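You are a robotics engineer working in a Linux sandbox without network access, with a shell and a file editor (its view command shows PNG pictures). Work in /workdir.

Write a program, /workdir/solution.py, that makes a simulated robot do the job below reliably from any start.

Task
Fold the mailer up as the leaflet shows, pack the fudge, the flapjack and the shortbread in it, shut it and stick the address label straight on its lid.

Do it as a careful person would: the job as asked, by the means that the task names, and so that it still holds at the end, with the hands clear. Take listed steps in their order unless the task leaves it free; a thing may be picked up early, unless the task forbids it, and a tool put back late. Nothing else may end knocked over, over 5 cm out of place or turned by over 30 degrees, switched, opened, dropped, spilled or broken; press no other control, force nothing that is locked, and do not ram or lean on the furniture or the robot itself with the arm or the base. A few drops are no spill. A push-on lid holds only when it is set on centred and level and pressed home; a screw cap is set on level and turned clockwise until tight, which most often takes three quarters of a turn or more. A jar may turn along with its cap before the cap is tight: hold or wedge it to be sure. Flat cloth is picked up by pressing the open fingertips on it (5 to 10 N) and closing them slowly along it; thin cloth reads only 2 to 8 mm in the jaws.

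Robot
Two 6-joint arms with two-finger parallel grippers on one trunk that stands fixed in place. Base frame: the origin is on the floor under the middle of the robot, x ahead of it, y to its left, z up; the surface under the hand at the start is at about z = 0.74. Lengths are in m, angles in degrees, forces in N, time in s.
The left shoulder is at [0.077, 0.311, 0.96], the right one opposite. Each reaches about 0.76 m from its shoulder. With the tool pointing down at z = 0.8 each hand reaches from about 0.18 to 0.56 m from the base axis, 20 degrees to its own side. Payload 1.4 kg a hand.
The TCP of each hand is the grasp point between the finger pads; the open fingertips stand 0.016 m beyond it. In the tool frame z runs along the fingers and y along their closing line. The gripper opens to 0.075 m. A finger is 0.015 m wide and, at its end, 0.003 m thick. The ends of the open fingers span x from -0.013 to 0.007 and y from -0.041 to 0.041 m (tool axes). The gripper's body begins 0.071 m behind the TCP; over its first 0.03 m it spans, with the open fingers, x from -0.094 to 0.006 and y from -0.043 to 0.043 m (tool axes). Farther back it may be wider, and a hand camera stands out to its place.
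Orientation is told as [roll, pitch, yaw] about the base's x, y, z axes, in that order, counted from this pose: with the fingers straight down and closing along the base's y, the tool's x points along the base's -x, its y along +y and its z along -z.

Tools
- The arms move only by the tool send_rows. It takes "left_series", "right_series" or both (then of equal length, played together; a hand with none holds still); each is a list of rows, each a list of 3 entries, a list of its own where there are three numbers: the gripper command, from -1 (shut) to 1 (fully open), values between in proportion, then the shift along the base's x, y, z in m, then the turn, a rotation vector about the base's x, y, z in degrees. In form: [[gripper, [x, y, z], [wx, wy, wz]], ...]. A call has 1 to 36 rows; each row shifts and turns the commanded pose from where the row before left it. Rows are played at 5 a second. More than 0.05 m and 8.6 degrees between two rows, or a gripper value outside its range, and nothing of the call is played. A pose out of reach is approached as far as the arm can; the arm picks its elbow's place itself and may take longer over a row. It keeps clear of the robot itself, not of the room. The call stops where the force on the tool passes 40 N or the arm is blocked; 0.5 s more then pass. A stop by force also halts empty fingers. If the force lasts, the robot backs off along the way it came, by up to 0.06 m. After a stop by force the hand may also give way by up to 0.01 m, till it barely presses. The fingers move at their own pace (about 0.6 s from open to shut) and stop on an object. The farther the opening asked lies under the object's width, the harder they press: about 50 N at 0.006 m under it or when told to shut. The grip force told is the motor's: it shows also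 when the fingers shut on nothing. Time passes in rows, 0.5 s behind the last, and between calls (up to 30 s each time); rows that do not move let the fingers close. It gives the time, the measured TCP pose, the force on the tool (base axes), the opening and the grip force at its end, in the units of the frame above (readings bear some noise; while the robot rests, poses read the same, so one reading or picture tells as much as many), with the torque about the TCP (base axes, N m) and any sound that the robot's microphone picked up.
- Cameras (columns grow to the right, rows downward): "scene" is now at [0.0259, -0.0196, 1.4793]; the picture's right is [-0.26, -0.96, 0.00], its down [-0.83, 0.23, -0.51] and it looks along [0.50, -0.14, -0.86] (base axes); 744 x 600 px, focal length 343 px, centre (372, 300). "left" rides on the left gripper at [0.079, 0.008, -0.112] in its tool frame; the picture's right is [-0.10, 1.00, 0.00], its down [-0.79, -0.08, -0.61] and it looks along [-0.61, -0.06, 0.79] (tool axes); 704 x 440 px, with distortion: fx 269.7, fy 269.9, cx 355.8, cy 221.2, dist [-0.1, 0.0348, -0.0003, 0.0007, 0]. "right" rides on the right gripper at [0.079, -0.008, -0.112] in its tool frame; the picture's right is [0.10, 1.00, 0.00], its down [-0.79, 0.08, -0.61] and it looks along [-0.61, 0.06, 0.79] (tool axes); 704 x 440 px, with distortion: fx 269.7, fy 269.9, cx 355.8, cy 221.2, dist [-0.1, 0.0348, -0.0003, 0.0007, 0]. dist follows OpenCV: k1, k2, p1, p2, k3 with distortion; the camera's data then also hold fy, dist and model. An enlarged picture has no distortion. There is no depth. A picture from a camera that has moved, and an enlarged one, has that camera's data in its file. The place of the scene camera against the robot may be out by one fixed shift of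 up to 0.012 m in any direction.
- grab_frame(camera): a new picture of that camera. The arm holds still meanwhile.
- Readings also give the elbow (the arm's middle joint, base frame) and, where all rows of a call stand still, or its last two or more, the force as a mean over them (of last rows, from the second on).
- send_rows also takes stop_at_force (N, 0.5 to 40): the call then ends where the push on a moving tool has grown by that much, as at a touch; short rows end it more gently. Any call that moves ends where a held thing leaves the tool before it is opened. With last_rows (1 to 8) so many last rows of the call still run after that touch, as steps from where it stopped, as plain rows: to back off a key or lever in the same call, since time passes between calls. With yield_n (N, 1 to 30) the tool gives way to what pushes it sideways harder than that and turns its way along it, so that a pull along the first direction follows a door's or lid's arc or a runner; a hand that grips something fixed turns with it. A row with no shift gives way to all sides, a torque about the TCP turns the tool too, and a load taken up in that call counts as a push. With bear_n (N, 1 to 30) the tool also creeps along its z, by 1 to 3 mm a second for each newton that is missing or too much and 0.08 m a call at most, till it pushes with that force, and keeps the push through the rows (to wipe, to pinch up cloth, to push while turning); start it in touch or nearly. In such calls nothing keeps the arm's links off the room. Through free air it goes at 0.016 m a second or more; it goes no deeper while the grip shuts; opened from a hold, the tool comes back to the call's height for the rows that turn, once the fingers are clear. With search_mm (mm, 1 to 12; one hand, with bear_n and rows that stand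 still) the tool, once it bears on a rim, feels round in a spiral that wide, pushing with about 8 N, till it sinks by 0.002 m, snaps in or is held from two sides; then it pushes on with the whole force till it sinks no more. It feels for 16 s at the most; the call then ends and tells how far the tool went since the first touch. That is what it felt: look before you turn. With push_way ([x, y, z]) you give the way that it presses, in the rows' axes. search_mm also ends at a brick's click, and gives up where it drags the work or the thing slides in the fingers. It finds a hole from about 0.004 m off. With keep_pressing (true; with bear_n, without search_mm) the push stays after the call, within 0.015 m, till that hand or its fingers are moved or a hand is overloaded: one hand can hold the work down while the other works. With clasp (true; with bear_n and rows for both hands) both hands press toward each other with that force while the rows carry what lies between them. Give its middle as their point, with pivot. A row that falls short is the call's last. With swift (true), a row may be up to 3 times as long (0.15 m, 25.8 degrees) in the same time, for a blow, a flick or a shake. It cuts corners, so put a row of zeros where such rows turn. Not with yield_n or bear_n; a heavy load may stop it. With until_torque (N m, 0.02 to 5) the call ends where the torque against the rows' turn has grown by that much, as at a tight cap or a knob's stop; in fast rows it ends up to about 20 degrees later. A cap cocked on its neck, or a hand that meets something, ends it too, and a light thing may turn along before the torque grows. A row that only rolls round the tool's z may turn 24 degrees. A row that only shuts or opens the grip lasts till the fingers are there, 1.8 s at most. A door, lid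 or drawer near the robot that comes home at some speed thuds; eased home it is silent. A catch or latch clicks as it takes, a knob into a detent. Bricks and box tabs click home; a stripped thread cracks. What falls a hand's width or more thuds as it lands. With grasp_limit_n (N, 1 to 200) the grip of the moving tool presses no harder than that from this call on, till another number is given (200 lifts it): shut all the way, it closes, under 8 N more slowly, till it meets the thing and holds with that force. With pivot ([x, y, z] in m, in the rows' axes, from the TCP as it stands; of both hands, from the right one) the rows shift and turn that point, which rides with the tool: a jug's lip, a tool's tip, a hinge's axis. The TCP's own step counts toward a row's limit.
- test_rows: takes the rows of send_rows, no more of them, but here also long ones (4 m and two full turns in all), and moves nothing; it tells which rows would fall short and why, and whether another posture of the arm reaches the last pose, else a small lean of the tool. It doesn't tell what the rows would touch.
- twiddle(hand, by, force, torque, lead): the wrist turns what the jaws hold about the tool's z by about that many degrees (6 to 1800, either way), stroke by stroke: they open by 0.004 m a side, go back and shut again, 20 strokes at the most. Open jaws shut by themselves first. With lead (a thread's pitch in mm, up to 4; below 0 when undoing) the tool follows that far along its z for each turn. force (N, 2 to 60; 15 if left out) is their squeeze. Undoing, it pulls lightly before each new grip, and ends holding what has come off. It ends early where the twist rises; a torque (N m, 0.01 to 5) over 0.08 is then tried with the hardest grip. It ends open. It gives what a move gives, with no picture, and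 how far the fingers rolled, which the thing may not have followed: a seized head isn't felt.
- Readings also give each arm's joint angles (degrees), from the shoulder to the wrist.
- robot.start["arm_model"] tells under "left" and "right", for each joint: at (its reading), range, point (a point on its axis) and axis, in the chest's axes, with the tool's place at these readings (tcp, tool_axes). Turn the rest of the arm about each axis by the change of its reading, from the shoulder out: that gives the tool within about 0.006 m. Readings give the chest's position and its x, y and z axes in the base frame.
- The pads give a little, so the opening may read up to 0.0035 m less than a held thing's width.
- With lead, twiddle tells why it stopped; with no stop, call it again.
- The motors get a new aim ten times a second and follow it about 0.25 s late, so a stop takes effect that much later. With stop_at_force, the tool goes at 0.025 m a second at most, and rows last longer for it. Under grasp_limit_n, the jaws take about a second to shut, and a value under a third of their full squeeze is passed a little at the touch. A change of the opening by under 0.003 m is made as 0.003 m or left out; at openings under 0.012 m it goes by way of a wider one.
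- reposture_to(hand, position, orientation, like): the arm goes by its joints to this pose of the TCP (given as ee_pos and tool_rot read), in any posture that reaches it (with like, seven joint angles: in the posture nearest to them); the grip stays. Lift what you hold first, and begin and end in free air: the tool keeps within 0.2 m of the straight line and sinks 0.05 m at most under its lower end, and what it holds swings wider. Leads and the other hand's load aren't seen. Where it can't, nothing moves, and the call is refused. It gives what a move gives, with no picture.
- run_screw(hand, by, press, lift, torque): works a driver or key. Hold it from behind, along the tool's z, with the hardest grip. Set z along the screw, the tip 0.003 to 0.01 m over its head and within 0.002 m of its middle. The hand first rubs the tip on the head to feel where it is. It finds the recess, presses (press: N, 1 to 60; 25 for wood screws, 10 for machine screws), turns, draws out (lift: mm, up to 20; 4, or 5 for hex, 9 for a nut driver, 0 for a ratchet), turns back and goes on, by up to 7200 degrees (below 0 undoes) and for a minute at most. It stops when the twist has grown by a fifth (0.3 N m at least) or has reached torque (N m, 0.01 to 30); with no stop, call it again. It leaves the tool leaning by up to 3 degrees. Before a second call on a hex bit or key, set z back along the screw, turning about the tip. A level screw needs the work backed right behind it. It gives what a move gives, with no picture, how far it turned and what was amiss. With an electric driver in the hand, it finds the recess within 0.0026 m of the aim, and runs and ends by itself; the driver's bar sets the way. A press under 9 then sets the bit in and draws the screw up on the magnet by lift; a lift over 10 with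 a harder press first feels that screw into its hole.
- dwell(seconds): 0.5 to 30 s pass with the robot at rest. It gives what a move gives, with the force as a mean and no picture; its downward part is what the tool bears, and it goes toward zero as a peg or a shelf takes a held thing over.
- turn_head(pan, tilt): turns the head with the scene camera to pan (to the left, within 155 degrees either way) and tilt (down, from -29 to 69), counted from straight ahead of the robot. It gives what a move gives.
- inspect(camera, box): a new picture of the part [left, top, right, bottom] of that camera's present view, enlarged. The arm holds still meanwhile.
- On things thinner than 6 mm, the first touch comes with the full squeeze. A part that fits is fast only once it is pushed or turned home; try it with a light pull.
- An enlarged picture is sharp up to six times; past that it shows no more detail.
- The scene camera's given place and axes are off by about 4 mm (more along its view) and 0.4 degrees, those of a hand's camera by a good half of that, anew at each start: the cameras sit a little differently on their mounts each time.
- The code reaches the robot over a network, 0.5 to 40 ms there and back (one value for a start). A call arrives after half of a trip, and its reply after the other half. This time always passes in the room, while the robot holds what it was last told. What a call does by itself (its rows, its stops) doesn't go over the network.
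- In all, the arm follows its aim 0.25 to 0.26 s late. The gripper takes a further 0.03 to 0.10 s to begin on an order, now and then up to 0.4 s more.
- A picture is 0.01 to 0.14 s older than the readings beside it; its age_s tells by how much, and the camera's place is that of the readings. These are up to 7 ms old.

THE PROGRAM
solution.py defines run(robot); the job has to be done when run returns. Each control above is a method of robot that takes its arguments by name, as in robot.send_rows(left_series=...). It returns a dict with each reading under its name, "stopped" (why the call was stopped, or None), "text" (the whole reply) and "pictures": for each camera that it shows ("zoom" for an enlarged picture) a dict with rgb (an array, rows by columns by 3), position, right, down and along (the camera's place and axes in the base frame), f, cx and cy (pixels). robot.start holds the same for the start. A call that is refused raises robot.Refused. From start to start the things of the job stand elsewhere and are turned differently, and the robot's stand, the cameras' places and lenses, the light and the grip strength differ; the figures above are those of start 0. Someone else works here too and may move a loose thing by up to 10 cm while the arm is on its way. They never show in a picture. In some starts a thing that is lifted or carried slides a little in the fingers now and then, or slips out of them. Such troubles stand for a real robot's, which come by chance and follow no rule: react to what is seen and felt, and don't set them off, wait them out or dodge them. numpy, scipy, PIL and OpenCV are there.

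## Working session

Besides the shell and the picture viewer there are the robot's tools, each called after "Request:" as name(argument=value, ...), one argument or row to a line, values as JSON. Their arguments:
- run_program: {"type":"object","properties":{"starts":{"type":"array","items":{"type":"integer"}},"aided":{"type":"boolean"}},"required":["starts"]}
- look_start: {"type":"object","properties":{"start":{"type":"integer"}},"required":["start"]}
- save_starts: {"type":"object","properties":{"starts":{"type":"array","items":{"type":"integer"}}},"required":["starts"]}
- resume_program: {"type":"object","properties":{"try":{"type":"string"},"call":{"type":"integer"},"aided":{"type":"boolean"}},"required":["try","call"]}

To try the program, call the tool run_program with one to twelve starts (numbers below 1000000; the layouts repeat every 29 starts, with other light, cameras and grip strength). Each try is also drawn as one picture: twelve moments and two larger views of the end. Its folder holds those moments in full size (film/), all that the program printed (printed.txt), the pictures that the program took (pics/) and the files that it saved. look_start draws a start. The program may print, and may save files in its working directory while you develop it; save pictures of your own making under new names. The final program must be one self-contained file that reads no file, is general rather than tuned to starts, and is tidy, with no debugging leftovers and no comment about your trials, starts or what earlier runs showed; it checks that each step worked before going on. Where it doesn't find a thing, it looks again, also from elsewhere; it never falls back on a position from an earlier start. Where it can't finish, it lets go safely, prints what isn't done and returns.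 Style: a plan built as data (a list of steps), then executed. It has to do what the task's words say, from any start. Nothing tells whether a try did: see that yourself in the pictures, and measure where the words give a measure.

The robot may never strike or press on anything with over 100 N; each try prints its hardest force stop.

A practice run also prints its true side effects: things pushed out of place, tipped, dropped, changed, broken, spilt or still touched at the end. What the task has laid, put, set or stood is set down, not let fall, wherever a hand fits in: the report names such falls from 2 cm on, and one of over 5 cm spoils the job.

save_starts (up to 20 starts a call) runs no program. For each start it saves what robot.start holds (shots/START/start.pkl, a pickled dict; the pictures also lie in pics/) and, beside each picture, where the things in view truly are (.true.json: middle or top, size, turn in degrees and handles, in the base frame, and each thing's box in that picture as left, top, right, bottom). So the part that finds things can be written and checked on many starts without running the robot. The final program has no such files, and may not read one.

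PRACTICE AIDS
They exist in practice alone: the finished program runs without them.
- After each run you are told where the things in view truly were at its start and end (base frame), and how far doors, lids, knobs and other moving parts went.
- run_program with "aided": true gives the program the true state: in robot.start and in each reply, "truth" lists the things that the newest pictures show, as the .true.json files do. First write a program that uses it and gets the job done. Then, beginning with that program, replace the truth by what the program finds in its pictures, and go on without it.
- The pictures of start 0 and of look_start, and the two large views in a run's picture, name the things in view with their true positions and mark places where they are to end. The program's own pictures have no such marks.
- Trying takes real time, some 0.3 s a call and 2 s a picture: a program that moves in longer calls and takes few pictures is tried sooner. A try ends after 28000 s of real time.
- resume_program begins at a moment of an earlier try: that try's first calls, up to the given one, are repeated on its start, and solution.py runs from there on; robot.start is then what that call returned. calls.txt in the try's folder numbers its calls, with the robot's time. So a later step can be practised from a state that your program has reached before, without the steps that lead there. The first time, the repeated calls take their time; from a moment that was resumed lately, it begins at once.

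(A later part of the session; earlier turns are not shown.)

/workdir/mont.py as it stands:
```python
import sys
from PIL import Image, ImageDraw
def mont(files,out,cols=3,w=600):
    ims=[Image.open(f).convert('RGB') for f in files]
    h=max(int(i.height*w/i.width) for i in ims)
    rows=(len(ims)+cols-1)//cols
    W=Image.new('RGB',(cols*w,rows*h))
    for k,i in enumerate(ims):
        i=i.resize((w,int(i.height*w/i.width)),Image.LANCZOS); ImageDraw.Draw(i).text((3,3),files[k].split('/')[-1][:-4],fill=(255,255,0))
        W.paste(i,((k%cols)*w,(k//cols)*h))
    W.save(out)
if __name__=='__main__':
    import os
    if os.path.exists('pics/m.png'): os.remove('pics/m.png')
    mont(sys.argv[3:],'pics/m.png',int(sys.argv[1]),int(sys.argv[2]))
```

Request:
run_program(
  starts=[35,102,180,182,74,132,100,150,160],
  aided=true,
)

```text
start 35: the program ran to its end; ended at 671 s after 385 calls; force stops 0; side effects: none; picture: runs/110_start35/film.png
truly, at the start (base frame, m): mailer middle [0.367, -0.017, 0.741], turned -59.0 degrees; fudge middle [0.294, 0.298, 0.756], turned -96.0 degrees; mailer inside top [0.371, -0.015, 0.743], turned -59.0 degrees; flapjack middle [0.381, 0.294, 0.756], turned -93.0 degrees; shortbread middle [0.468, 0.29, 0.756], turned -90.0 degrees; address label middle [0.362, -0.362, 0.815], turned -74.0 degrees; mailer front wall middle [0.285, -0.066, 0.741], turned to 0.0 degrees (shut 90.0, open 0.0); mailer left front ear middle [0.223, 0.039, 0.741], turned to -0.0 degrees (shut 90.0, open 0.0); mailer left outer wall middle [0.299, 0.097, 0.741], turned to 0.0 degrees (shut 90.0, open 0.0); mailer right front ear middle [0.349, -0.171, 0.741], turned to -0.0 degrees (shut 90.0, open 0.0); home bakes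 board middle [0.381, 0.294, 0.744], turned -93.0 degrees; mailer left inner wall middle [0.26, 0.161, 0.741], turned to 0.0 degrees (shut 90.0, open 0.0); mailer left wall top middle [0.279, 0.129, 0.741], turned to 0.0 degrees (shut 90.0, open 0.0); mailer right outer wall middle [0.436, -0.131, 0.741], turned to 0.0 degrees (shut 90.0, open 0.0); mailer left back ear middle [0.385, 0.137, 0.741], turned to 0.0 degrees (shut 90.0, open 0.0); mailer back wall middle [0.45, 0.033, 0.741], turned to -0.0 degrees (shut 90.0, open 0.0)
truly, at the end (base frame, m): mailer middle [0.455, -0.018, 0.741], turned -89.0 degrees; mailer inside top [0.459, -0.018, 0.743], turned -89.0 degrees; shortbread middle [0.459, -0.019, 0.751], turned 1.0 degrees; address label middle [0.452, -0.039, 0.81], turned -89.0 degrees; label feeder middle [0.398, -0.352, 0.777], turned -74.0 degrees; home bakes board middle [0.381, 0.294, 0.744], turned -92.0 degrees; orange t-shirt middle [0.321, 0.511, 0.751], its own corners (two of the hem, then the upper outer ends) [[0.44, 0.535, 0.753], [0.438, 0.47, 0.749], [0.352, 0.441, 0.749], [0.353, 0.584, 0.751]], the middle of its top edge [0.446, 0.514, 0.748], 27% lying open; mailer right wall top middle [0.456, -0.113, 0.811], turned to 84.7 degrees (shut 90.0, open 0.0); mailer right front ear middle [0.421, -0.113, 0.775], turned to 89.6 degrees (shut 90.0, open 0.0); mailer right outer wall middle [0.456, -0.116, 0.776], turned to 89.7 degrees (shut 90.0, open 0.0); mailer right inner wall middle [0.456, -0.11, 0.777], turned to 95.7 degrees (shut 90.0, open 0.0); mailer right lid wing middle [0.456, -0.106, 0.782], turned to 88.1 degrees (shut 90.0, open 0.0); mailer left wall top middle [0.453, 0.077, 0.811], turned to 84.0 degrees (shut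 90.0, open 0.0); mailer left front ear middle [0.419, 0.077, 0.775], turned to 89.5 degrees (shut 90.0, open 0.0); mailer left outer wall middle [0.453, 0.081, 0.776], turned to 89.6 degrees (shut 90.0, open 0.0); mailer left inner wall middle [0.454, 0.074, 0.777], turned to 95.7 degrees (shut 90.0, open 0.0)
truly, parts that move: mailer front wall turns from 90 (shut) to 0 (open) degrees: 0 at the start, -36.5 to 91.7 on the way, 89.3 at the end; mailer left front ear turns from 90 (shut) to 0 (open) degrees: -0 at the start, -0 to 139.4 on the way, 89.5 at the end; mailer left outer wall turns from 90 (shut) to 0 (open) degrees: 0 at the start, -1.4 to 90.4 on the way, 89.6 at the end; mailer right front ear turns from 90 (shut) to 0 (open) degrees: -0 at the start, -0 to 140.9 on the way, 89.6 at the end; mailer left inner wall turns from 90 (shut) to 0 (open) degrees: 0 at the start, 0 to 104.5 on the way, 95.7 at the end; mailer left wall top turns from 90 (shut) to 0 (open) degrees: 0 at the start, 0 to 99.4 on the way, 84 at the end; mailer right outer wall turns from 90 (shut) to 0 (open) degrees: 0 at the start, -1.6 to 90.4 on the way, 89.7 at the end; mailer left back ear turns from 90 (shut) to 0 (open) degrees: 0 at the start, -50.5 to 163.1 on the way, 89.6 at the end
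The label lies 0.6 degrees off straight.

start 102: the program ran to its end; ended at 700 s after 411 calls; force stops 0; side effects: none; picture: runs/110_start102/film.png
truly, at the start (base frame, m): mailer middle [0.335, -0.14, 0.741], turned -68.0 degrees; fudge middle [0.307, 0.24, 0.756], turned -99.0 degrees; mailer inside top [0.339, -0.138, 0.743], turned -68.0 degrees; flapjack middle [0.394, 0.231, 0.756], turned -96.0 degrees; shortbread middle [0.48, 0.221, 0.756], turned -93.0 degrees; address label middle [0.329, -0.49, 0.815], turned -80.0 degrees; mailer right outer wall middle [0.385, -0.263, 0.741], turned to 0.0 degrees (shut 90.0, open 0.0); mailer front wall middle [0.247, -0.175, 0.741], turned to 0.0 degrees (shut 90.0, open 0.0); mailer back wall middle [0.425, -0.103, 0.741], turned to -0.0 degrees (shut 90.0, open 0.0); mailer right front ear middle [0.294, -0.289, 0.741], turned to -0.0 degrees (shut 90.0, open 0.0); mailer right back ear middle [0.469, -0.218, 0.741], turned to 0.0 degrees (shut 90.0, open 0.0); mailer right wall top middle [0.4, -0.298, 0.741], turned to 0.0 degrees (shut 90.0, open 0.0); orange t-shirt middle [0.321, 0.461, 0.751], its own corners (two of the hem, then the upper outer ends) [[0.44, 0.485, 0.753], [0.438, 0.42, 0.749], [0.352, 0.391, 0.749], [0.353, 0.534, 0.751]], the middle of its top edge [0.446, 0.464, 0.748], 27% lying open; mailer right inner wall middle [0.414, -0.332, 0.741], turned to 0.0 degrees (shut 90.0, open 0.0); mailer left outer wall middle [0.286, -0.016, 0.741], turned to 0.0 degrees (shut 90.0, open 0.0); mailer left front ear middle [0.202, -0.061, 0.741], turned to -0.0 degrees (shut 90.0, open 0.0)
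truly, at the end (base frame, m): mailer middle [0.438, -0.036, 0.741], turned -92.0 degrees; mailer inside top [0.442, -0.036, 0.743], turned -92.0 degrees; shortbread middle [0.445, -0.039, 0.751], turned -2.0 degrees; address label middle [0.432, -0.058, 0.81], turned -92.0 degrees; label feeder middle [0.367, -0.483, 0.777], turned -80.0 degrees; orange t-shirt middle [0.321, 0.461, 0.751], its own corners (two of the hem, then the upper outer ends) [[0.44, 0.485, 0.753], [0.438, 0.42, 0.749], [0.352, 0.391, 0.749], [0.353, 0.534, 0.751]], the middle of its top edge [0.446, 0.464, 0.748], 27% lying open; home bakes board middle [0.394, 0.231, 0.744], turned -96.0 degrees; mailer right wall top middle [0.434, -0.131, 0.811], turned to 88.0 degrees (shut 90.0, open 0.0); mailer right front ear middle [0.4, -0.129, 0.775], turned to 89.5 degrees (shut 90.0, open 0.0); mailer right outer wall middle [0.434, -0.134, 0.776], turned to 89.6 degrees (shut 90.0, open 0.0); mailer right inner wall middle [0.434, -0.127, 0.777], turned to 92.3 degrees (shut 90.0, open 0.0); mailer right lid wing middle [0.435, -0.123, 0.782], turned to 88.2 degrees (shut 90.0, open 0.0); mailer left wall top middle [0.441, 0.06, 0.811], turned to 85.1 degrees (shut 90.0, open 0.0); mailer left front ear middle [0.407, 0.061, 0.775], turned to 89.5 degrees (shut 90.0, open 0.0); mailer left outer wall middle [0.441, 0.063, 0.776], turned to 89.6 degrees (shut 90.0, open 0.0); mailer left inner wall middle [0.441, 0.056, 0.777], turned to 94.2 degrees (shut 90.0, open 0.0)
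truly, parts that move: mailer right outer wall turns from 90 (shut) to 0 (open) degrees: 0 at the start, -2.4 to 90.4 on the way, 89.6 at the end; mailer front wall turns from 90 (shut) to 0 (open) degrees: 0 at the start, -38.5 to 91.1 on the way, 89.3 at the end; mailer back wall turns from 90 (shut) to 0 (open) degrees: -0 at the start, -0.7 to 151.5 on the way, 91.1 at the end; mailer right front ear turns from 90 (shut) to 0 (open) degrees: -0 at the start, -0 to 142.2 on the way, 89.5 at the end; mailer right back ear turns from 90 (shut) to 0 (open) degrees: 0 at the start, -21.8 to 156.8 on the way, 89.6 at the end; mailer right wall top turns from 90 (shut) to 0 (open) degrees: 0 at the start, 0 to 99.6 on the way, 88 at the end; mailer right inner wall turns from 90 (shut) to 0 (open) degrees: 0 at the start, -0.3 to 107 on the way, 92.3 at the end; mailer left outer wall turns from 90 (shut) to 0 (open) degrees: 0 at the start, -1.8 to 90.4 on the way, 89.6 at the end
The label lies 0.8 degrees off straight.

start 180: the program ran to its end; ended at 478 s after 193 calls; force stops 0; side effects: none; picture: runs/110_start180/film.png
truly, at the start (base frame, m): mailer middle [0.367, -0.017, 0.741], turned -59.0 degrees; fudge middle [0.294, 0.298, 0.756], turned -96.0 degrees; mailer inside top [0.371, -0.015, 0.743], turned -59.0 degrees; flapjack middle [0.381, 0.294, 0.756], turned -93.0 degrees; shortbread middle [0.468, 0.29, 0.756], turned -90.0 degrees; address label middle [0.362, -0.362, 0.815], turned -74.0 degrees; mailer front wall middle [0.285, -0.066, 0.741], turned to 0.0 degrees (shut 90.0, open 0.0); mailer left back ear middle [0.385, 0.137, 0.741], turned to 0.0 degrees (shut 90.0, open 0.0); mailer right front ear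 middle [0.349, -0.171, 0.741], turned to -0.0 degrees (shut 90.0, open 0.0); mailer left wall top middle [0.279, 0.129, 0.741], turned to 0.0 degrees (shut 90.0, open 0.0); mailer left inner wall middle [0.26, 0.161, 0.741], turned to 0.0 degrees (shut 90.0, open 0.0); home bakes board middle [0.381, 0.294, 0.744], turned -93.0 degrees; mailer left outer wall middle [0.298, 0.097, 0.741], turned to 0.0 degrees (shut 90.0, open 0.0); mailer right outer wall middle [0.436, -0.131, 0.741], turned to 0.0 degrees (shut 90.0, open 0.0); mailer left lid wing middle [0.472, 0.178, 0.741], turned to 0.0 degrees (shut 90.0, open 0.0); mailer right wall top middle [0.455, -0.163, 0.741], turned to 0.0 degrees (shut 90.0, open 0.0)
truly, at the end (base frame, m): mailer middle [0.367, -0.017, 0.741], turned -59.0 degrees; fudge middle [0.294, 0.298, 0.756], turned -96.0 degrees; mailer inside top [0.371, -0.015, 0.743], turned -59.0 degrees; flapjack middle [0.381, 0.294, 0.756], turned -93.0 degrees; shortbread middle [0.468, 0.29, 0.756], turned -90.0 degrees; address label middle [0.362, -0.362, 0.815], turned -74.0 degrees; label feeder middle [0.398, -0.351, 0.777], turned -74.0 degrees; home bakes board middle [0.381, 0.294, 0.744], turned -93.0 degrees; orange t-shirt middle [0.32, 0.511, 0.751], its own corners (two of the hem, then the upper outer ends) [[0.44, 0.535, 0.753], [0.438, 0.47, 0.749], [0.352, 0.441, 0.749], [0.353, 0.584, 0.751]], the middle of its top edge [0.445, 0.514, 0.748], 27% lying open; mailer right front ear middle [0.349, -0.171, 0.741], turned to -0.0 degrees (shut 90.0, open 0.0); mailer left inner wall middle [0.26, 0.161, 0.741], turned to 0.0 degrees (shut 90.0, open 0.0); mailer left wall top middle [0.279, 0.129, 0.741], turned to 0.0 degrees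 (shut 90.0, open 0.0); mailer right inner wall middle [0.475, -0.195, 0.741], turned to 0.0 degrees (shut 90.0, open 0.0); mailer right wall top middle [0.455, -0.163, 0.741], turned to 0.0 degrees (shut 90.0, open 0.0); mailer left back ear middle [0.385, 0.137, 0.741], turned to 0.0 degrees (shut 90.0, open 0.0); mailer right outer wall middle [0.436, -0.131, 0.741], turned to 0.0 degrees (shut 90.0, open 0.0)
truly, parts that move: mailer front wall turns from 90 (shut) to 0 (open) degrees: 0 at the start, 0 to 0 on the way, 0 at the end; mailer left back ear turns from 90 (shut) to 0 (open) degrees: 0 at the start, 0 to 0 on the way, 0 at the end; mailer right front ear turns from 90 (shut) to 0 (open) degrees: -0 at the start, -0 to -0 on the way, -0 at the end; mailer left wall top turns from 90 (shut) to 0 (open) degrees: 0 at the start, 0 to 0 on the way, 0 at the end; mailer left inner wall turns from 90 (shut) to 0 (open) degrees: 0 at the start, 0 to 0 on the way, 0 at the end; mailer left outer wall turns from 90 (shut) to 0 (open) degrees: 0 at the start, 0 to 0 on the way, 0 at the end; mailer right outer wall turns from 90 (shut) to 0 (open) degrees: 0 at the start, 0 to 0 on the way, 0 at the end; mailer left lid wing turns from 90 (shut) to 0 (open) degrees: 0 at the start, 0 to 0 on the way, 0 at the end
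Trying to raise the front wall: no hand has got over the front wall.
Trying to raise the front wall: no hand has got over the front wall.
Trying to raise the front wall: no hand has got over the front wall.
Trying to raise the front wall: no hand has got over the front wall.

start 182: the program ran to its end; ended at 714 s after 423 calls; force stops 1, the hardest at 40 N; side effects: none; picture: runs/110_start182/film.png
truly, at the start (base frame, m): mailer middle [0.342, -0.013, 0.741], turned -87.0 degrees; fudge middle [0.237, 0.314, 0.756], turned -86.0 degrees; mailer inside top [0.346, -0.012, 0.743], turned -87.0 degrees; flapjack middle [0.323, 0.325, 0.756], turned -83.0 degrees; shortbread middle [0.409, 0.336, 0.756], turned -80.0 degrees; address label middle [0.348, -0.408, 0.815], turned -64.0 degrees; mailer front wall middle [0.247, -0.018, 0.741], turned to 0.0 degrees (shut 90.0, open 0.0); mailer right front ear middle [0.255, -0.14, 0.741], turned to -0.0 degrees (shut 90.0, open 0.0); mailer left front ear middle [0.241, 0.104, 0.741], turned to -0.0 degrees (shut 90.0, open 0.0); mailer right outer wall middle [0.35, -0.145, 0.741], turned to 0.0 degrees (shut 90.0, open 0.0); orange t-shirt middle [0.321, 0.511, 0.751], its own corners (two of the hem, then the upper outer ends) [[0.44, 0.535, 0.753], [0.438, 0.47, 0.749], [0.352, 0.441, 0.749], [0.353, 0.584, 0.751]], the middle of its top edge [0.446, 0.514, 0.748], 27% lying open; mailer left outer wall middle [0.335, 0.12, 0.741], turned to 0.0 degrees (shut 90.0, open 0.0); mailer back wall middle [0.438, -0.007, 0.741], turned to -0.0 degrees (shut 90.0, open 0.0); mailer right wall top middle [0.352, -0.183, 0.741], turned to 0.0 degrees (shut 90.0, open 0.0); mailer left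 wall top middle [0.332, 0.158, 0.741], turned to 0.0 degrees (shut 90.0, open 0.0); mailer right back ear middle [0.444, -0.129, 0.741], turned to 0.0 degrees (shut 90.0, open 0.0)
truly, at the end (base frame, m): mailer middle [0.447, -0.025, 0.741], turned -89.0 degrees; shortbread middle [0.452, -0.024, 0.751], turned 1.0 degrees; address label middle [0.449, -0.047, 0.81], turned -91.0 degrees; label feeder middle [0.383, -0.391, 0.777], turned -64.0 degrees; home bakes board middle [0.323, 0.325, 0.744], turned -83.0 degrees; orange t-shirt middle [0.321, 0.511, 0.751], its own corners (two of the hem, then the upper outer ends) [[0.44, 0.535, 0.753], [0.438, 0.47, 0.749], [0.352, 0.441, 0.749], [0.353, 0.584, 0.751]], the middle of its top edge [0.446, 0.514, 0.748], 27% lying open; mailer right wall top middle [0.449, -0.12, 0.811], turned to 83.7 degrees (shut 90.0, open 0.0); mailer right front ear middle [0.415, -0.121, 0.775], turned to 89.6 degrees (shut 90.0, open 0.0); mailer right outer wall middle [0.449, -0.124, 0.776], turned to 89.7 degrees (shut 90.0, open 0.0); mailer right inner wall middle [0.449, -0.117, 0.777], turned to 96.6 degrees (shut 90.0, open 0.0); mailer right lid wing middle [0.45, -0.113, 0.782], turned to 88.1 degrees (shut 90.0, open 0.0); mailer left wall top middle [0.445, 0.07, 0.81], turned to 92.8 degrees (shut 90.0, open 0.0); mailer left front ear middle [0.411, 0.069, 0.775], turned to 89.5 degrees (shut 90.0, open 0.0); mailer right back ear middle [0.482, -0.12, 0.774], turned to 89.6 degrees (shut 90.0, open 0.0); mailer left outer wall middle [0.445, 0.073, 0.776], turned to 89.6 degrees (shut 90.0, open 0.0); mailer left inner wall middle [0.445, 0.067, 0.776], turned to 87.2 degrees (shut 90.0, open 0.0)
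truly, parts that move: mailer front wall turns from 90 (shut) to 0 (open) degrees: 0 at the start, -37 to 91.6 on the way, 89.2 at the end; mailer right front ear turns from 90 (shut) to 0 (open) degrees: -0 at the start, -0 to 144.1 on the way, 89.6 at the end; mailer left front ear turns from 90 (shut) to 0 (open) degrees: -0 at the start, -0 to 138.1 on the way, 89.5 at the end; mailer right outer wall turns from 90 (shut) to 0 (open) degrees: 0 at the start, -1.9 to 90.4 on the way, 89.7 at the end; mailer left outer wall turns from 90 (shut) to 0 (open) degrees: 0 at the start, -1.6 to 90.4 on the way, 89.6 at the end; mailer back wall turns from 90 (shut) to 0 (open) degrees: -0 at the start, -0.1 to 151.4 on the way, 91.1 at the end; mailer right wall top turns from 90 (shut) to 0 (open) degrees: 0 at the start, -0.1 to 99.2 on the way, 83.7 at the end; mailer left wall top turns from 90 (shut) to 0 (open) degrees: 0 at the start, 0 to 99.3 on the way, 92.8 at the end
Trying to draw the mailer near: the arm was stopped: stopped in row 8 (right hand): the force on the tool passed its limit at 40 N (the readings are from after the stop); the commanded pose is now the measured one.
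The label lies 2.5 degrees off straight.

start 74: the program ran to its end; ended at 720 s after 404 calls; force stops 0; side effects: none; picture: runs/110_start74/film.png
truly, at the start (base frame, m): mailer middle [0.325, 0.014, 0.741], turned -120.0 degrees; fudge middle [0.275, 0.421, 0.756], turned -94.0 degrees; mailer inside top [0.329, 0.012, 0.743], turned -120.0 degrees; flapjack middle [0.362, 0.419, 0.756], turned -91.0 degrees; shortbread middle [0.449, 0.417, 0.756], turned -88.0 degrees; address label middle [0.327, -0.28, 0.815], turned -55.0 degrees; mailer front wall middle [0.243, 0.061, 0.741], turned to 0.0 degrees (shut 90.0, open 0.0); home bakes board middle [0.362, 0.419, 0.744], turned -91.0 degrees; mailer right outer wall middle [0.259, -0.102, 0.741], turned to 0.0 degrees (shut 90.0, open 0.0); mailer right front ear middle [0.182, -0.045, 0.741], turned to -0.0 degrees (shut 90.0, open 0.0); mailer back wall middle [0.409, -0.035, 0.741], turned to -0.0 degrees (shut 90.0, open 0.0); mailer right wall top middle [0.24, -0.134, 0.741], turned to 0.0 degrees (shut 90.0, open 0.0); mailer right back ear middle [0.346, -0.14, 0.741], turned to 0.0 degrees (shut 90.0, open 0.0); mailer left front ear middle [0.305, 0.167, 0.741], turned to -0.0 degrees (shut 90.0, open 0.0); mailer right inner wall middle [0.221, -0.167, 0.741], turned to 0.0 degrees (shut 90.0, open 0.0); mailer left outer wall middle [0.392, 0.129, 0.741], turned to 0.0 degrees (shut 90.0, open 0.0)
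truly, at the end (base frame, m): mailer middle [0.458, -0.019, 0.741], turned -90.0 degrees; mailer inside top [0.462, -0.019, 0.743], turned -90.0 degrees; shortbread middle [0.454, -0.017, 0.751], turned 179.0 degrees; address label middle [0.458, -0.042, 0.81], turned -91.0 degrees; label feeder middle [0.358, -0.258, 0.777], turned -55.0 degrees; home bakes board middle [0.362, 0.419, 0.744], turned -91.0 degrees; mailer right wall top middle [0.458, -0.115, 0.811], turned to 88.0 degrees (shut 90.0, open 0.0); orange t-shirt middle [0.271, 0.611, 0.751], its own corners (two of the hem, then the upper outer ends) [[0.39, 0.635, 0.753], [0.388, 0.57, 0.749], [0.302, 0.541, 0.749], [0.303, 0.684, 0.751]], the middle of its top edge [0.396, 0.614, 0.748], 27% lying open; mailer right front ear middle [0.424, -0.115, 0.775], turned to 89.5 degrees (shut 90.0, open 0.0); mailer right outer wall middle [0.458, -0.118, 0.776], turned to 89.6 degrees (shut 90.0, open 0.0); mailer right inner wall middle [0.458, -0.111, 0.777], turned to 92.3 degrees (shut 90.0, open 0.0); mailer right lid wing middle [0.459, -0.107, 0.782], turned to 88.2 degrees (shut 90.0, open 0.0); mailer left wall top middle [0.458, 0.076, 0.811], turned to 84.7 degrees (shut 90.0, open 0.0); mailer left front ear middle [0.423, 0.076, 0.775], turned to 89.5 degrees (shut 90.0, open 0.0); mailer left outer wall middle [0.458, 0.079, 0.776], turned to 89.6 degrees (shut 90.0, open 0.0); mailer left inner wall middle [0.458, 0.072, 0.777], turned to 94.8 degrees (shut 90.0, open 0.0)
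truly, parts that move: mailer front wall turns from 90 (shut) to 0 (open) degrees: 0 at the start, -36.4 to 91.6 on the way, 89.2 at the end; mailer right outer wall turns from 90 (shut) to 0 (open) degrees: 0 at the start, -1.6 to 90.4 on the way, 89.6 at the end; mailer right front ear turns from 90 (shut) to 0 (open) degrees: -0 at the start, -0 to 142.2 on the way, 89.5 at the end; mailer back wall turns from 90 (shut) to 0 (open) degrees: -0 at the start, -0.1 to 151.9 on the way, 91.1 at the end; mailer right wall top turns from 90 (shut) to 0 (open) degrees: 0 at the start, -0.1 to 99.3 on the way, 88 at the end; mailer right back ear turns from 90 (shut) to 0 (open) degrees: 0 at the start, -23.1 to 162.7 on the way, 89.6 at the end; mailer left front ear turns from 90 (shut) to 0 (open) degrees: -0 at the start, -0 to 140.2 on the way, 89.5 at the end; mailer right inner wall turns from 90 (shut) to 0 (open) degrees: 0 at the start, 0 to 110.8 on the way, 92.3 at the end
The label lies 2.0 degrees off straight.

start 132: the program ran to its end; ended at 758 s after 433 calls; force stops 0; side effects: none; picture: runs/110_start132/film.png
truly, at the start (base frame, m): mailer middle [0.325, 0.014, 0.741], turned -120.0 degrees; fudge middle [0.275, 0.421, 0.756], turned -94.0 degrees; mailer inside top [0.329, 0.012, 0.743], turned -120.0 degrees; flapjack middle [0.362, 0.419, 0.756], turned -91.0 degrees; shortbread middle [0.449, 0.417, 0.756], turned -88.0 degrees; address label middle [0.327, -0.28, 0.815], turned -55.0 degrees; mailer front wall middle [0.243, 0.061, 0.741], turned to 0.0 degrees (shut 90.0, open 0.0); mailer right outer wall middle [0.259, -0.102, 0.741], turned to 0.0 degrees (shut 90.0, open 0.0); mailer right front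 ear middle [0.182, -0.045, 0.741], turned to -0.0 degrees (shut 90.0, open 0.0); mailer right wall top middle [0.24, -0.134, 0.741], turned to 0.0 degrees (shut 90.0, open 0.0); mailer back wall middle [0.409, -0.035, 0.741], turned to -0.0 degrees (shut 90.0, open 0.0); mailer right back ear middle [0.346, -0.14, 0.741], turned to 0.0 degrees (shut 90.0, open 0.0); home bakes board middle [0.362, 0.419, 0.744], turned -91.0 degrees; mailer right inner wall middle [0.221, -0.167, 0.741], turned to 0.0 degrees (shut 90.0, open 0.0); mailer left front ear middle [0.305, 0.167, 0.741], turned to -0.0 degrees (shut 90.0, open 0.0); mailer left outer wall middle [0.392, 0.129, 0.741], turned to 0.0 degrees (shut 90.0, open 0.0)
truly, at the end (base frame, m): mailer middle [0.454, -0.024, 0.741], turned -90.0 degrees; mailer inside top [0.458, -0.024, 0.743], turned -90.0 degrees; shortbread middle [0.456, -0.025, 0.751], turned -1.0 degrees; address label middle [0.455, -0.043, 0.81], turned -91.0 degrees; label feeder middle [0.358, -0.258, 0.777], turned -55.0 degrees; home bakes board middle [0.362, 0.419, 0.744], turned -91.0 degrees; mailer right wall top middle [0.453, -0.119, 0.811], turned to 84.3 degrees (shut 90.0, open 0.0); mailer right front ear middle [0.419, -0.119, 0.775], turned to 89.6 degrees (shut 90.0, open 0.0); orange t-shirt middle [0.271, 0.611, 0.751], its own corners (two of the hem, then the upper outer ends) [[0.39, 0.635, 0.753], [0.388, 0.57, 0.749], [0.302, 0.541, 0.749], [0.303, 0.684, 0.751]], the middle of its top edge [0.396, 0.614, 0.748], 27% lying open; mailer right outer wall middle [0.453, -0.123, 0.776], turned to 89.7 degrees (shut 90.0, open 0.0); mailer right inner wall middle [0.453, -0.116, 0.777], turned to 96.0 degrees (shut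 90.0, open 0.0); mailer right lid wing middle [0.454, -0.112, 0.782], turned to 88.1 degrees (shut 90.0, open 0.0); mailer left wall top middle [0.455, 0.071, 0.811], turned to 83.1 degrees (shut 90.0, open 0.0); mailer left front ear middle [0.42, 0.071, 0.775], turned to 89.6 degrees (shut 90.0, open 0.0); mailer left outer wall middle [0.455, 0.074, 0.776], turned to 89.7 degrees (shut 90.0, open 0.0); mailer left inner wall middle [0.455, 0.068, 0.777], turned to 97.2 degrees (shut 90.0, open 0.0)
truly, parts that move: mailer front wall turns from 90 (shut) to 0 (open) degrees: 0 at the start, -36.4 to 97.1 on the way, 89.3 at the end; mailer right outer wall turns from 90 (shut) to 0 (open) degrees: 0 at the start, -1.7 to 90.4 on the way, 89.7 at the end; mailer right front ear turns from 90 (shut) to 0 (open) degrees: -0 at the start, -0 to 141.2 on the way, 89.6 at the end; mailer right wall top turns from 90 (shut) to 0 (open) degrees: 0 at the start, 0 to 99.1 on the way, 84.3 at the end; mailer back wall turns from 90 (shut) to 0 (open) degrees: -0 at the start, -0.1 to 152.6 on the way, 91.1 at the end; mailer right back ear turns from 90 (shut) to 0 (open) degrees: 0 at the start, -24.7 to 164 on the way, 89.6 at the end; mailer right inner wall turns from 90 (shut) to 0 (open) degrees: 0 at the start, 0 to 105.9 on the way, 96 at the end; mailer left front ear turns from 90 (shut) to 0 (open) degrees: -0 at the start, -0 to 137 on the way, 89.6 at the end
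Trying to pack the flapjack: the flapjack is not firmly in the jaws.
The label lies 0.3 degrees off straight.

start 100: the program ran to its end; ended at 678 s after 388 calls; force stops 0; side effects: none; picture: runs/110_start100/film.png
truly, at the start (base frame, m): mailer middle [0.42, -0.096, 0.741], turned -61.0 degrees; fudge middle [0.394, 0.278, 0.756], turned -87.0 degrees; mailer inside top [0.424, -0.094, 0.743], turned -61.0 degrees; flapjack middle [0.48, 0.288, 0.756], turned -84.0 degrees; shortbread middle [0.567, 0.297, 0.756], turned -81.0 degrees; address label middle [0.411, -0.391, 0.815], turned -116.0 degrees; mailer left inner wall middle [0.32, 0.086, 0.741], turned to 0.0 degrees (shut 90.0, open 0.0); mailer left wall top middle [0.338, 0.054, 0.741], turned to 0.0 degrees (shut 90.0, open 0.0); mailer front wall middle [0.336, -0.142, 0.741], turned to 0.0 degrees (shut 90.0, open 0.0); mailer left outer wall middle [0.356, 0.021, 0.741], turned to 0.0 degrees (shut 90.0, open 0.0); mailer left back ear middle [0.444, 0.057, 0.741], turned to 0.0 degrees (shut 90.0, open 0.0); mailer left front ear middle [0.278, -0.034, 0.741], turned to -0.0 degrees (shut 90.0, open 0.0); mailer right front ear middle [0.396, -0.249, 0.741], turned to -0.0 degrees (shut 90.0, open 0.0); mailer right outer wall middle [0.484, -0.213, 0.741], turned to 0.0 degrees (shut 90.0, open 0.0); mailer left lid wing middle [0.533, 0.095, 0.741], turned to 0.0 degrees (shut 90.0, open 0.0); home bakes board middle [0.48, 0.288, 0.744], turned -84.0 degrees
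truly, at the end (base frame, m): mailer middle [0.451, -0.022, 0.741], turned -91.0 degrees; shortbread middle [0.453, -0.024, 0.751], turned -1.0 degrees; address label middle [0.45, -0.046, 0.81], turned -91.0 degrees; label feeder middle [0.446, -0.408, 0.777], turned -116.0 degrees; orange t-shirt middle [0.371, 0.511, 0.751], its own corners (two of the hem, then the upper outer ends) [[0.49, 0.535, 0.753], [0.488, 0.47, 0.749], [0.402, 0.441, 0.749], [0.403, 0.584, 0.751]], the middle of its top edge [0.496, 0.514, 0.748], 27% lying open; home bakes board middle [0.48, 0.288, 0.744], turned -84.0 degrees; mailer right wall top middle [0.449, -0.118, 0.811], turned to 89.7 degrees (shut 90.0, open 0.0); mailer right front ear middle [0.414, -0.117, 0.775], turned to 89.5 degrees (shut 90.0, open 0.0); mailer right outer wall middle [0.449, -0.121, 0.776], turned to 89.6 degrees (shut 90.0, open 0.0); mailer right inner wall middle [0.449, -0.114, 0.777], turned to 90.6 degrees (shut 90.0, open 0.0); mailer right lid wing middle [0.45, -0.11, 0.782], turned to 88.2 degrees (shut 90.0, open 0.0); mailer left wall top middle [0.453, 0.073, 0.811], turned to 81.7 degrees (shut 90.0, open 0.0); mailer left front ear middle [0.419, 0.073, 0.775], turned to 89.6 degrees (shut 90.0, open 0.0); mailer left outer wall middle [0.453, 0.076, 0.776], turned to 89.7 degrees (shut 90.0, open 0.0); mailer left inner wall middle [0.453, 0.069, 0.777], turned to 97.6 degrees (shut 90.0, open 0.0); mailer left lid wing middle [0.454, 0.065, 0.782], turned to 89.2 degrees (shut 90.0, open 0.0)
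truly, parts that move: mailer left inner wall turns from 90 (shut) to 0 (open) degrees: 0 at the start, 0 to 110.6 on the way, 97.6 at the end; mailer left wall top turns from 90 (shut) to 0 (open) degrees: 0 at the start, 0 to 99.3 on the way, 81.7 at the end; mailer front wall turns from 90 (shut) to 0 (open) degrees: 0 at the start, -37.3 to 97 on the way, 89.3 at the end; mailer left outer wall turns from 90 (shut) to 0 (open) degrees: 0 at the start, -1.7 to 90.4 on the way, 89.7 at the end; mailer left back ear turns from 90 (shut) to 0 (open) degrees: 0 at the start, -48.8 to 161.7 on the way, 89.6 at the end; mailer left front ear turns from 90 (shut) to 0 (open) degrees: -0 at the start, -0 to 141.4 on the way, 89.6 at the end; mailer right front ear turns from 90 (shut) to 0 (open) degrees: -0 at the start, -0 to 139.4 on the way, 89.5 at the end; mailer right outer wall turns from 90 (shut) to 0 (open) degrees: 0 at the start, -2.1 to 90.4 on the way, 89.6 at the end
The label lies 0.2 degrees off straight.

start 150: the program ran to its end; ended at 665 s after 388 calls; force stops 0; side effects: none; picture: runs/110_start150/film.png
truly, at the start (base frame, m): mailer middle [0.383, -0.176, 0.741], turned -106.0 degrees; fudge middle [0.341, 0.196, 0.756], turned -85.0 degrees; mailer inside top [0.387, -0.177, 0.743], turned -106.0 degrees; flapjack middle [0.428, 0.209, 0.756], turned -82.0 degrees; shortbread middle [0.514, 0.221, 0.756], turned -79.0 degrees; address label middle [0.402, -0.502, 0.815], turned -90.0 degrees; mailer front wall middle [0.291, -0.15, 0.741], turned to 0.0 degrees (shut 90.0, open 0.0); mailer right front ear middle [0.258, -0.268, 0.741], turned to -0.0 degrees (shut 90.0, open 0.0); mailer right outer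 wall middle [0.347, -0.304, 0.741], turned to 0.0 degrees (shut 90.0, open 0.0); mailer back wall middle [0.476, -0.203, 0.741], turned to -0.0 degrees (shut 90.0, open 0.0); mailer left front ear middle [0.326, -0.032, 0.741], turned to -0.0 degrees (shut 90.0, open 0.0); mailer left outer wall middle [0.42, -0.048, 0.741], turned to 0.0 degrees (shut 90.0, open 0.0); mailer right wall top middle [0.336, -0.34, 0.741], turned to 0.0 degrees (shut 90.0, open 0.0); mailer right back ear middle [0.441, -0.32, 0.741], turned to 0.0 degrees (shut 90.0, open 0.0); mailer left wall top middle [0.43, -0.012, 0.741], turned to 0.0 degrees (shut 90.0, open 0.0); mailer left back ear middle [0.508, -0.084, 0.741], turned to 0.0 degrees (shut 90.0, open 0.0)
truly, at the end (base frame, m): mailer middle [0.44, -0.033, 0.741], turned -91.0 degrees; shortbread middle [0.445, -0.036, 0.751], turned -1.0 degrees; address label middle [0.434, -0.055, 0.81], turned -91.0 degrees; orange t-shirt middle [0.32, 0.411, 0.751], its own corners (two of the hem, then the upper outer ends) [[0.44, 0.435, 0.753], [0.438, 0.37, 0.749], [0.352, 0.341, 0.749], [0.353, 0.484, 0.751]], the middle of its top edge [0.446, 0.414, 0.748], 27% lying open; label feeder middle [0.44, -0.503, 0.777], turned -90.0 degrees; home bakes board middle [0.428, 0.209, 0.744], turned -82.0 degrees; mailer right wall top middle [0.437, -0.128, 0.811], turned to 89.2 degrees (shut 90.0, open 0.0); mailer right front ear middle [0.403, -0.127, 0.775], turned to 89.5 degrees (shut 90.0, open 0.0); mailer right outer wall middle [0.437, -0.131, 0.776], turned to 89.6 degrees (shut 90.0, open 0.0); mailer right inner wall middle [0.437, -0.125, 0.777], turned to 91.1 degrees (shut 90.0, open 0.0); mailer right lid wing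 middle [0.438, -0.121, 0.782], turned to 88.2 degrees (shut 90.0, open 0.0); mailer left wall top middle [0.442, 0.062, 0.811], turned to 88.5 degrees (shut 90.0, open 0.0); mailer left front ear middle [0.408, 0.063, 0.775], turned to 89.5 degrees (shut 90.0, open 0.0); mailer left outer wall middle [0.442, 0.066, 0.776], turned to 89.6 degrees (shut 90.0, open 0.0); mailer left inner wall middle [0.442, 0.059, 0.777], turned to 91.5 degrees (shut 90.0, open 0.0); mailer left lid wing middle [0.443, 0.055, 0.782], turned to 88.5 degrees (shut 90.0, open 0.0)
truly, parts that move: mailer front wall turns from 90 (shut) to 0 (open) degrees: 0 at the start, -37.4 to 91.5 on the way, 89.2 at the end; mailer right front ear turns from 90 (shut) to 0 (open) degrees: -0 at the start, -0 to 146 on the way, 89.5 at the end; mailer right outer wall turns from 90 (shut) to 0 (open) degrees: 0 at the start, -2.4 to 90.3 on the way, 89.6 at the end; mailer back wall turns from 90 (shut) to 0 (open) degrees: -0 at the start, -0.1 to 151.7 on the way, 91.1 at the end; mailer left front ear turns from 90 (shut) to 0 (open) degrees: -0 at the start, -0 to 139 on the way, 89.5 at the end; mailer left outer wall turns from 90 (shut) to 0 (open) degrees: 0 at the start, -2.2 to 90.3 on the way, 89.6 at the end; mailer right wall top turns from 90 (shut) to 0 (open) degrees: 0 at the start, -0.1 to 99.2 on the way, 89.2 at the end; mailer right back ear turns from 90 (shut) to 0 (open) degrees: 0 at the start, -22.8 to 164.8 on the way, 89.6 at the end
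The label lies 0.9 degrees off straight.

start 160: the program ran to its end; ended at 721 s after 429 calls; force stops 0; side effects: none; picture: runs/110_start160/film.png
truly, at the start (base frame, m): mailer middle [0.335, -0.14, 0.741], turned -68.0 degrees; fudge middle [0.307, 0.24, 0.756], turned -99.0 degrees; mailer inside top [0.339, -0.138, 0.743], turned -68.0 degrees; flapjack middle [0.394, 0.231, 0.756], turned -96.0 degrees; shortbread middle [0.48, 0.221, 0.756], turned -93.0 degrees; address label middle [0.329, -0.49, 0.815], turned -80.0 degrees; orange t-shirt middle [0.321, 0.461, 0.751], its own corners (two of the hem, then the upper outer ends) [[0.44, 0.485, 0.753], [0.438, 0.42, 0.749], [0.352, 0.391, 0.749], [0.353, 0.534, 0.751]], the middle of its top edge [0.446, 0.464, 0.748], 27% lying open; mailer front wall middle [0.247, -0.175, 0.741], turned to 0.0 degrees (shut 90.0, open 0.0); mailer right front ear middle [0.294, -0.289, 0.741], turned to -0.0 degrees (shut 90.0, open 0.0); mailer left front ear middle [0.202, -0.061, 0.741], turned to -0.0 degrees (shut 90.0, open 0.0); mailer right outer wall middle [0.385, -0.263, 0.741], turned to 0.0 degrees (shut 90.0, open 0.0); mailer left outer wall middle [0.286, -0.016, 0.741], turned to 0.0 degrees (shut 90.0, open 0.0); mailer back wall middle [0.425, -0.103, 0.741], turned to -0.0 degrees (shut 90.0, open 0.0); mailer right wall top middle [0.4, -0.298, 0.741], turned to 0.0 degrees (shut 90.0, open 0.0); mailer left wall top middle [0.271, 0.019, 0.741], turned to 0.0 degrees (shut 90.0, open 0.0); mailer right back ear middle [0.469, -0.218, 0.741], turned to 0.0 degrees (shut 90.0, open 0.0)
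truly, at the end (base frame, m): mailer middle [0.434, -0.038, 0.741], turned -92.0 degrees; mailer inside top [0.438, -0.038, 0.743], turned -92.0 degrees; shortbread middle [0.44, -0.039, 0.751], turned -2.0 degrees; address label middle [0.427, -0.062, 0.81], turned -90.0 degrees; label feeder middle [0.367, -0.483, 0.777], turned -80.0 degrees; orange t-shirt middle [0.321, 0.461, 0.751], its own corners (two of the hem, then the upper outer ends) [[0.44, 0.485, 0.753], [0.438, 0.42, 0.749], [0.352, 0.391, 0.749], [0.353, 0.534, 0.751]], the middle of its top edge [0.446, 0.464, 0.748], 27% lying open; home bakes board middle [0.394, 0.231, 0.744], turned -96.0 degrees; mailer right wall top middle [0.432, -0.133, 0.811], turned to 85.0 degrees (shut 90.0, open 0.0); mailer right front ear middle [0.397, -0.132, 0.775], turned to 89.5 degrees (shut 90.0, open 0.0); mailer right outer wall middle [0.431, -0.136, 0.776], turned to 89.7 degrees (shut 90.0, open 0.0); mailer right inner wall middle [0.432, -0.13, 0.777], turned to 95.2 degrees (shut 90.0, open 0.0); mailer right lid wing middle [0.433, -0.126, 0.782], turned to 88.3 degrees (shut 90.0, open 0.0); mailer left wall top middle [0.437, 0.057, 0.811], turned to 84.0 degrees (shut 90.0, open 0.0); mailer left front ear middle [0.403, 0.058, 0.775], turned to 89.5 degrees (shut 90.0, open 0.0); mailer left outer wall middle [0.437, 0.061, 0.776], turned to 89.6 degrees (shut 90.0, open 0.0); mailer left inner wall middle [0.437, 0.053, 0.777], turned to 95.5 degrees (shut 90.0, open 0.0)
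truly, parts that move: mailer front wall turns from 90 (shut) to 0 (open) degrees: 0 at the start, -40.6 to 92 on the way, 89.3 at the end; mailer right front ear turns from 90 (shut) to 0 (open) degrees: -0 at the start, -0 to 145.2 on the way, 89.5 at the end; mailer left front ear turns from 90 (shut) to 0 (open) degrees: -0 at the start, -0 to 141.5 on the way, 89.5 at the end; mailer right outer wall turns from 90 (shut) to 0 (open) degrees: 0 at the start, -2.3 to 90.4 on the way, 89.7 at the end; mailer left outer wall turns from 90 (shut) to 0 (open) degrees: 0 at the start, -2.1 to 90.3 on the way, 89.6 at the end; mailer back wall turns from 90 (shut) to 0 (open) degrees: -0 at the start, -0.3 to 151 on the way, 91.1 at the end; mailer right wall top turns from 90 (shut) to 0 (open) degrees: 0 at the start, -0.1 to 99.3 on the way, 85 at the end; mailer left wall top turns from 90 (shut) to 0 (open) degrees: 0 at the start, 0 to 85.9 on the way, 84 at the end
Trying to roll in the left wall: the mailer is not in the jaws.
The label lies 1.5 degrees off straight.
```

```bash
cd /workdir
./lz 110_start180 'NR<22' 130; echo; ./lz 110_start182 '/saved 01/,/saved 02/' 170 | grep -av " fit\|find_" | head -14; echo; ./lz 110_start160 '/saved 05/,/!! step/' 200 | grep -av " fit"
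```

```text
 fit (360.5 -20.6|-59.0) q0.69 x~2.0 y~2.2 ez~1.8
cal (([-0.4, -0.2, 0.9, 0.4, -0.5, -0.5]), array([-2. , 1.8, 3.4, 0.1, 0.1, -0. ])) (array([-0.5, 0.1, 0.1, 2.7, -0.8, -0.7]), arr
 find_sweet fudge (([288.8, 296.7, 756. ]), 85, 1.1)
 find_sweet fudge (([288.4, 296.1, 756. ]), 84, 0.6)
 find_sweet flapjack (([375.1, 290.4, 756. ]), 88, 0.8)
 find_sweet flapjack (([375.3, 290.4, 756. ]), 88, 0.9)
 find_sweet shortbread (([463.6, 286.1, 756. ]), 91, 1.8)
 find_sweet shortbread (([462.3, 285.9, 756. ]), 90, 1.2)
 find_label (([ 351.6, -365.7, 815. ]), 15, 0.9)
 find_label (([ 351.9, -365.5, 815. ]), 15, 0.9)
== saved 00 at call 31 30s M(367 -17 0|-59) 
 fit (357.8 -21.4|-59.4) q0.68 
34 35s hover_over_front:980 l [0.8 1.4 4.2] F[0 1 1] w74.9/0 M(367 -17 0|-59) 

== saved 01 at call 77 105s M(378 -18 1|-85) front=42
79 110s grip_front:1056 r [1.7 3.1 2.9] F[ 0 -1 2] w74.9/0 M(378 -18 1|-85) front=42
80 STOP stopped in row 8 (right hand): the force on the tool passed its limit 
80 112s grip_front:1057 r [0. 0. 0.] F[0 0 0] w32.5/0 stops so far: 1, the hardest at 40 N M(384 -16 1|-86) front=55
!! step 2 draw the mailer near [('draw_in', 1039), ('grip_front', 1057), ('move', 1783), ('move', 666)] Trouble('the arm was stopped: stopped in row 8 (right hand): the f
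90 126s grip_front:1056 r [0.9 2. 2.9] F[ 2 -4 1] w74.5/0 stops so far: 1, the hardest at 40 N M(384 -17 1|-86) front=42
91 130s grip_front:1057 r [-5.4 0.2 7.4] F[ 0 -1 3] w3.5/6 stops so far: 1, the hardest at 40 N M(387 -12 0|-87) 
92 131s check_card:717 r [-4.4 2.2 7.2] F[ 1 -4 3] w2.4/21 stops so far: 1, the hardest at 40 N M(387 -12 0|-86) 
93 132s check_card:717 r [-4.3 2.3 7. ] F[ 0 -3 5] w2.1/52 stops so far: 1, the hardest at 40 N M(387 -12 0|-86) 
94 133s check_card:717 r [-4.3 2.3 7. ] F[ 0 -2 4] w2.1/51 stops so far: 1, the hardest at 40 N M(387 -12 0|-86) 
95 134s grip_front:1062 r [-2.9 2.7 0.9] F[ 0 4 -1] w2.1/51 stops so far: 1, the hardest at 40 N M(387 -9 1|-86) 
96 135s slide:1095 r [-6.3 5.3 4.1] F[-1 -1 2] w2.1/51 stops so far: 1, the hardest at 40 N M(369 -37 3|-89 t2) back=2
== saved 02 at call 96 135s M(369 -37 3|-89 t2) back=2

== saved 05 at call 143 258s M(377 -97 2|-92 t1) bearR=-20 
144 261s roll_side:1240 r [1.4 4.3 3.3] F[ 0 -1 2] w7.1/1 l [-2.5 1.1 1.7] F[0 3 1] w0.0/44 M(381 -98 6|-93 t5) front=78 bearR=-20 back=84
!! step 6 roll in the left wall [('roll_side', 1240), ('move', 1783), ('move', 668)] Trouble('the mailer is not in the jaws')
```

```bash
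cd /workdir; grep -a "" runs/110_start180/log.txt | sed -n '14,26p' | cut -c1-120; grep -a " 80 \|^80 \|^79 " runs/110_start182/log.txt | cut -c1-330; grep -a -A3 "^ *80" runs/110_start182/calls.txt | head -3 | cut -c1-300;  ./lz 110_start160 '/saved 04/,/saved 05/' 130 | grep -a " r \[" | head; python3 mont.py 2 744 $(ls runs/110_start180/pics/*zoom.png | sed -n '6,7p')
```

```text
    find_label  (array([ 351.6, -365.7,  815. ]), 15, 0.9)
30   zoom M(367 -17 0|-59 t0) LAB(362 -362 815|-74 t0)[0.814, 0.816]
    find_label  (array([ 351.9, -365.5,  815. ]), 15, 0.9)
== saved 00 at call 31 30s M(367 -17 0|-59 t0) LAB(362 -362 815|-74 t0)[0.814, 0.816]
33   zoom M(367 -17 0|-59 t0) LAB(362 -362 815|-74 t0)[0.814, 0.816]
   fit (357.8 -21.4|-59.4)  q0.68 
34 35s hover_over_front:980 l [0.8 1.4 4.2][-0.4 -0.1 -0. ] F[0 1 1] w74.9/0 M(367 -17 0|-59 t0) LAB(362 -362 815|-74 t0
35   zoom M(367 -17 0|-59 t0) LAB(362 -362 815|-74 t0)[0.814, 0.816]
   fit (357.8 -21.3|-59.4)  q0.50 
36   zoom M(367 -17 0|-59 t0) LAB(362 -362 815|-74 t0)[0.814, 0.816]
37   zoom M(367 -17 0|-59 t0) LAB(362 -362 815|-74 t0)[0.814, 0.816]
   fit (357.9 -21.2|-59.5)  q0.51 
   fit (357.9 -21.2|-59.5)  q0.51 
79 110s grip_front:1056 r [1.7 3.1 2.9][ 0.3 -0.2 -0.3] F[ 0 -1  2] w74.9/0 M(378 -18 1|-85 t0) LAB(348 -408 815|-64 t0)[0.814, 0.816] front=42
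80   STOP stopped in row 8 (right hand): the force on the tool passed its limit 
80 112s grip_front:1057 r [0. 0. 0.][0. 0. 0.] F[0 0 0] w32.5/0 stops so far: 1, the hardest at 40 N M(384 -16 1|-86 t0) LAB(348 -408 815|-64 t0)[0.814, 0.816] front=55
80 112.3 s send_rows
81 113.9 s send_rows
82 115.2 s send_rows
118 205s grip_front:1056 r [0.8 1. 2.2] F[1 0 4] w75.0/0 M(372 -94 0|-91) front=47 bearR=-21 
119 208s grip_front:1057 r [-3.8 6.4 3.8] F[-1 -1 2] w2.7/11 M(377 -90 1|-91) bearR=-21 back=85
120 209s check_card:717 r [-3.6 6.4 3.8] F[0 0 1] w2.3/24 M(376 -90 1|-91) bearR=-21 back=85
121 210s check_card:717 r [-3.9 6.2 3.8] F[ 0 -1 2] w2.3/34 M(376 -90 1|-91) bearR=-21 back=85
122 211s check_card:717 r [-3.6 6.4 3.8] F[ 1 -1 2] w2.1/57 M(376 -90 1|-91) bearR=-21 back=85
123 212s grip_front:1062 r [-1.5 1.1 0.4] F[0 4 0] w2.1/57 M(377 -89 1|-91) bearR=-21 back=85
124 214s slide:1095 r [-4.7 6.6 4.7] F[-1 0 2] w2.1/57 M(374 -93 3|-91 t2) bearR=-21 back=85
```

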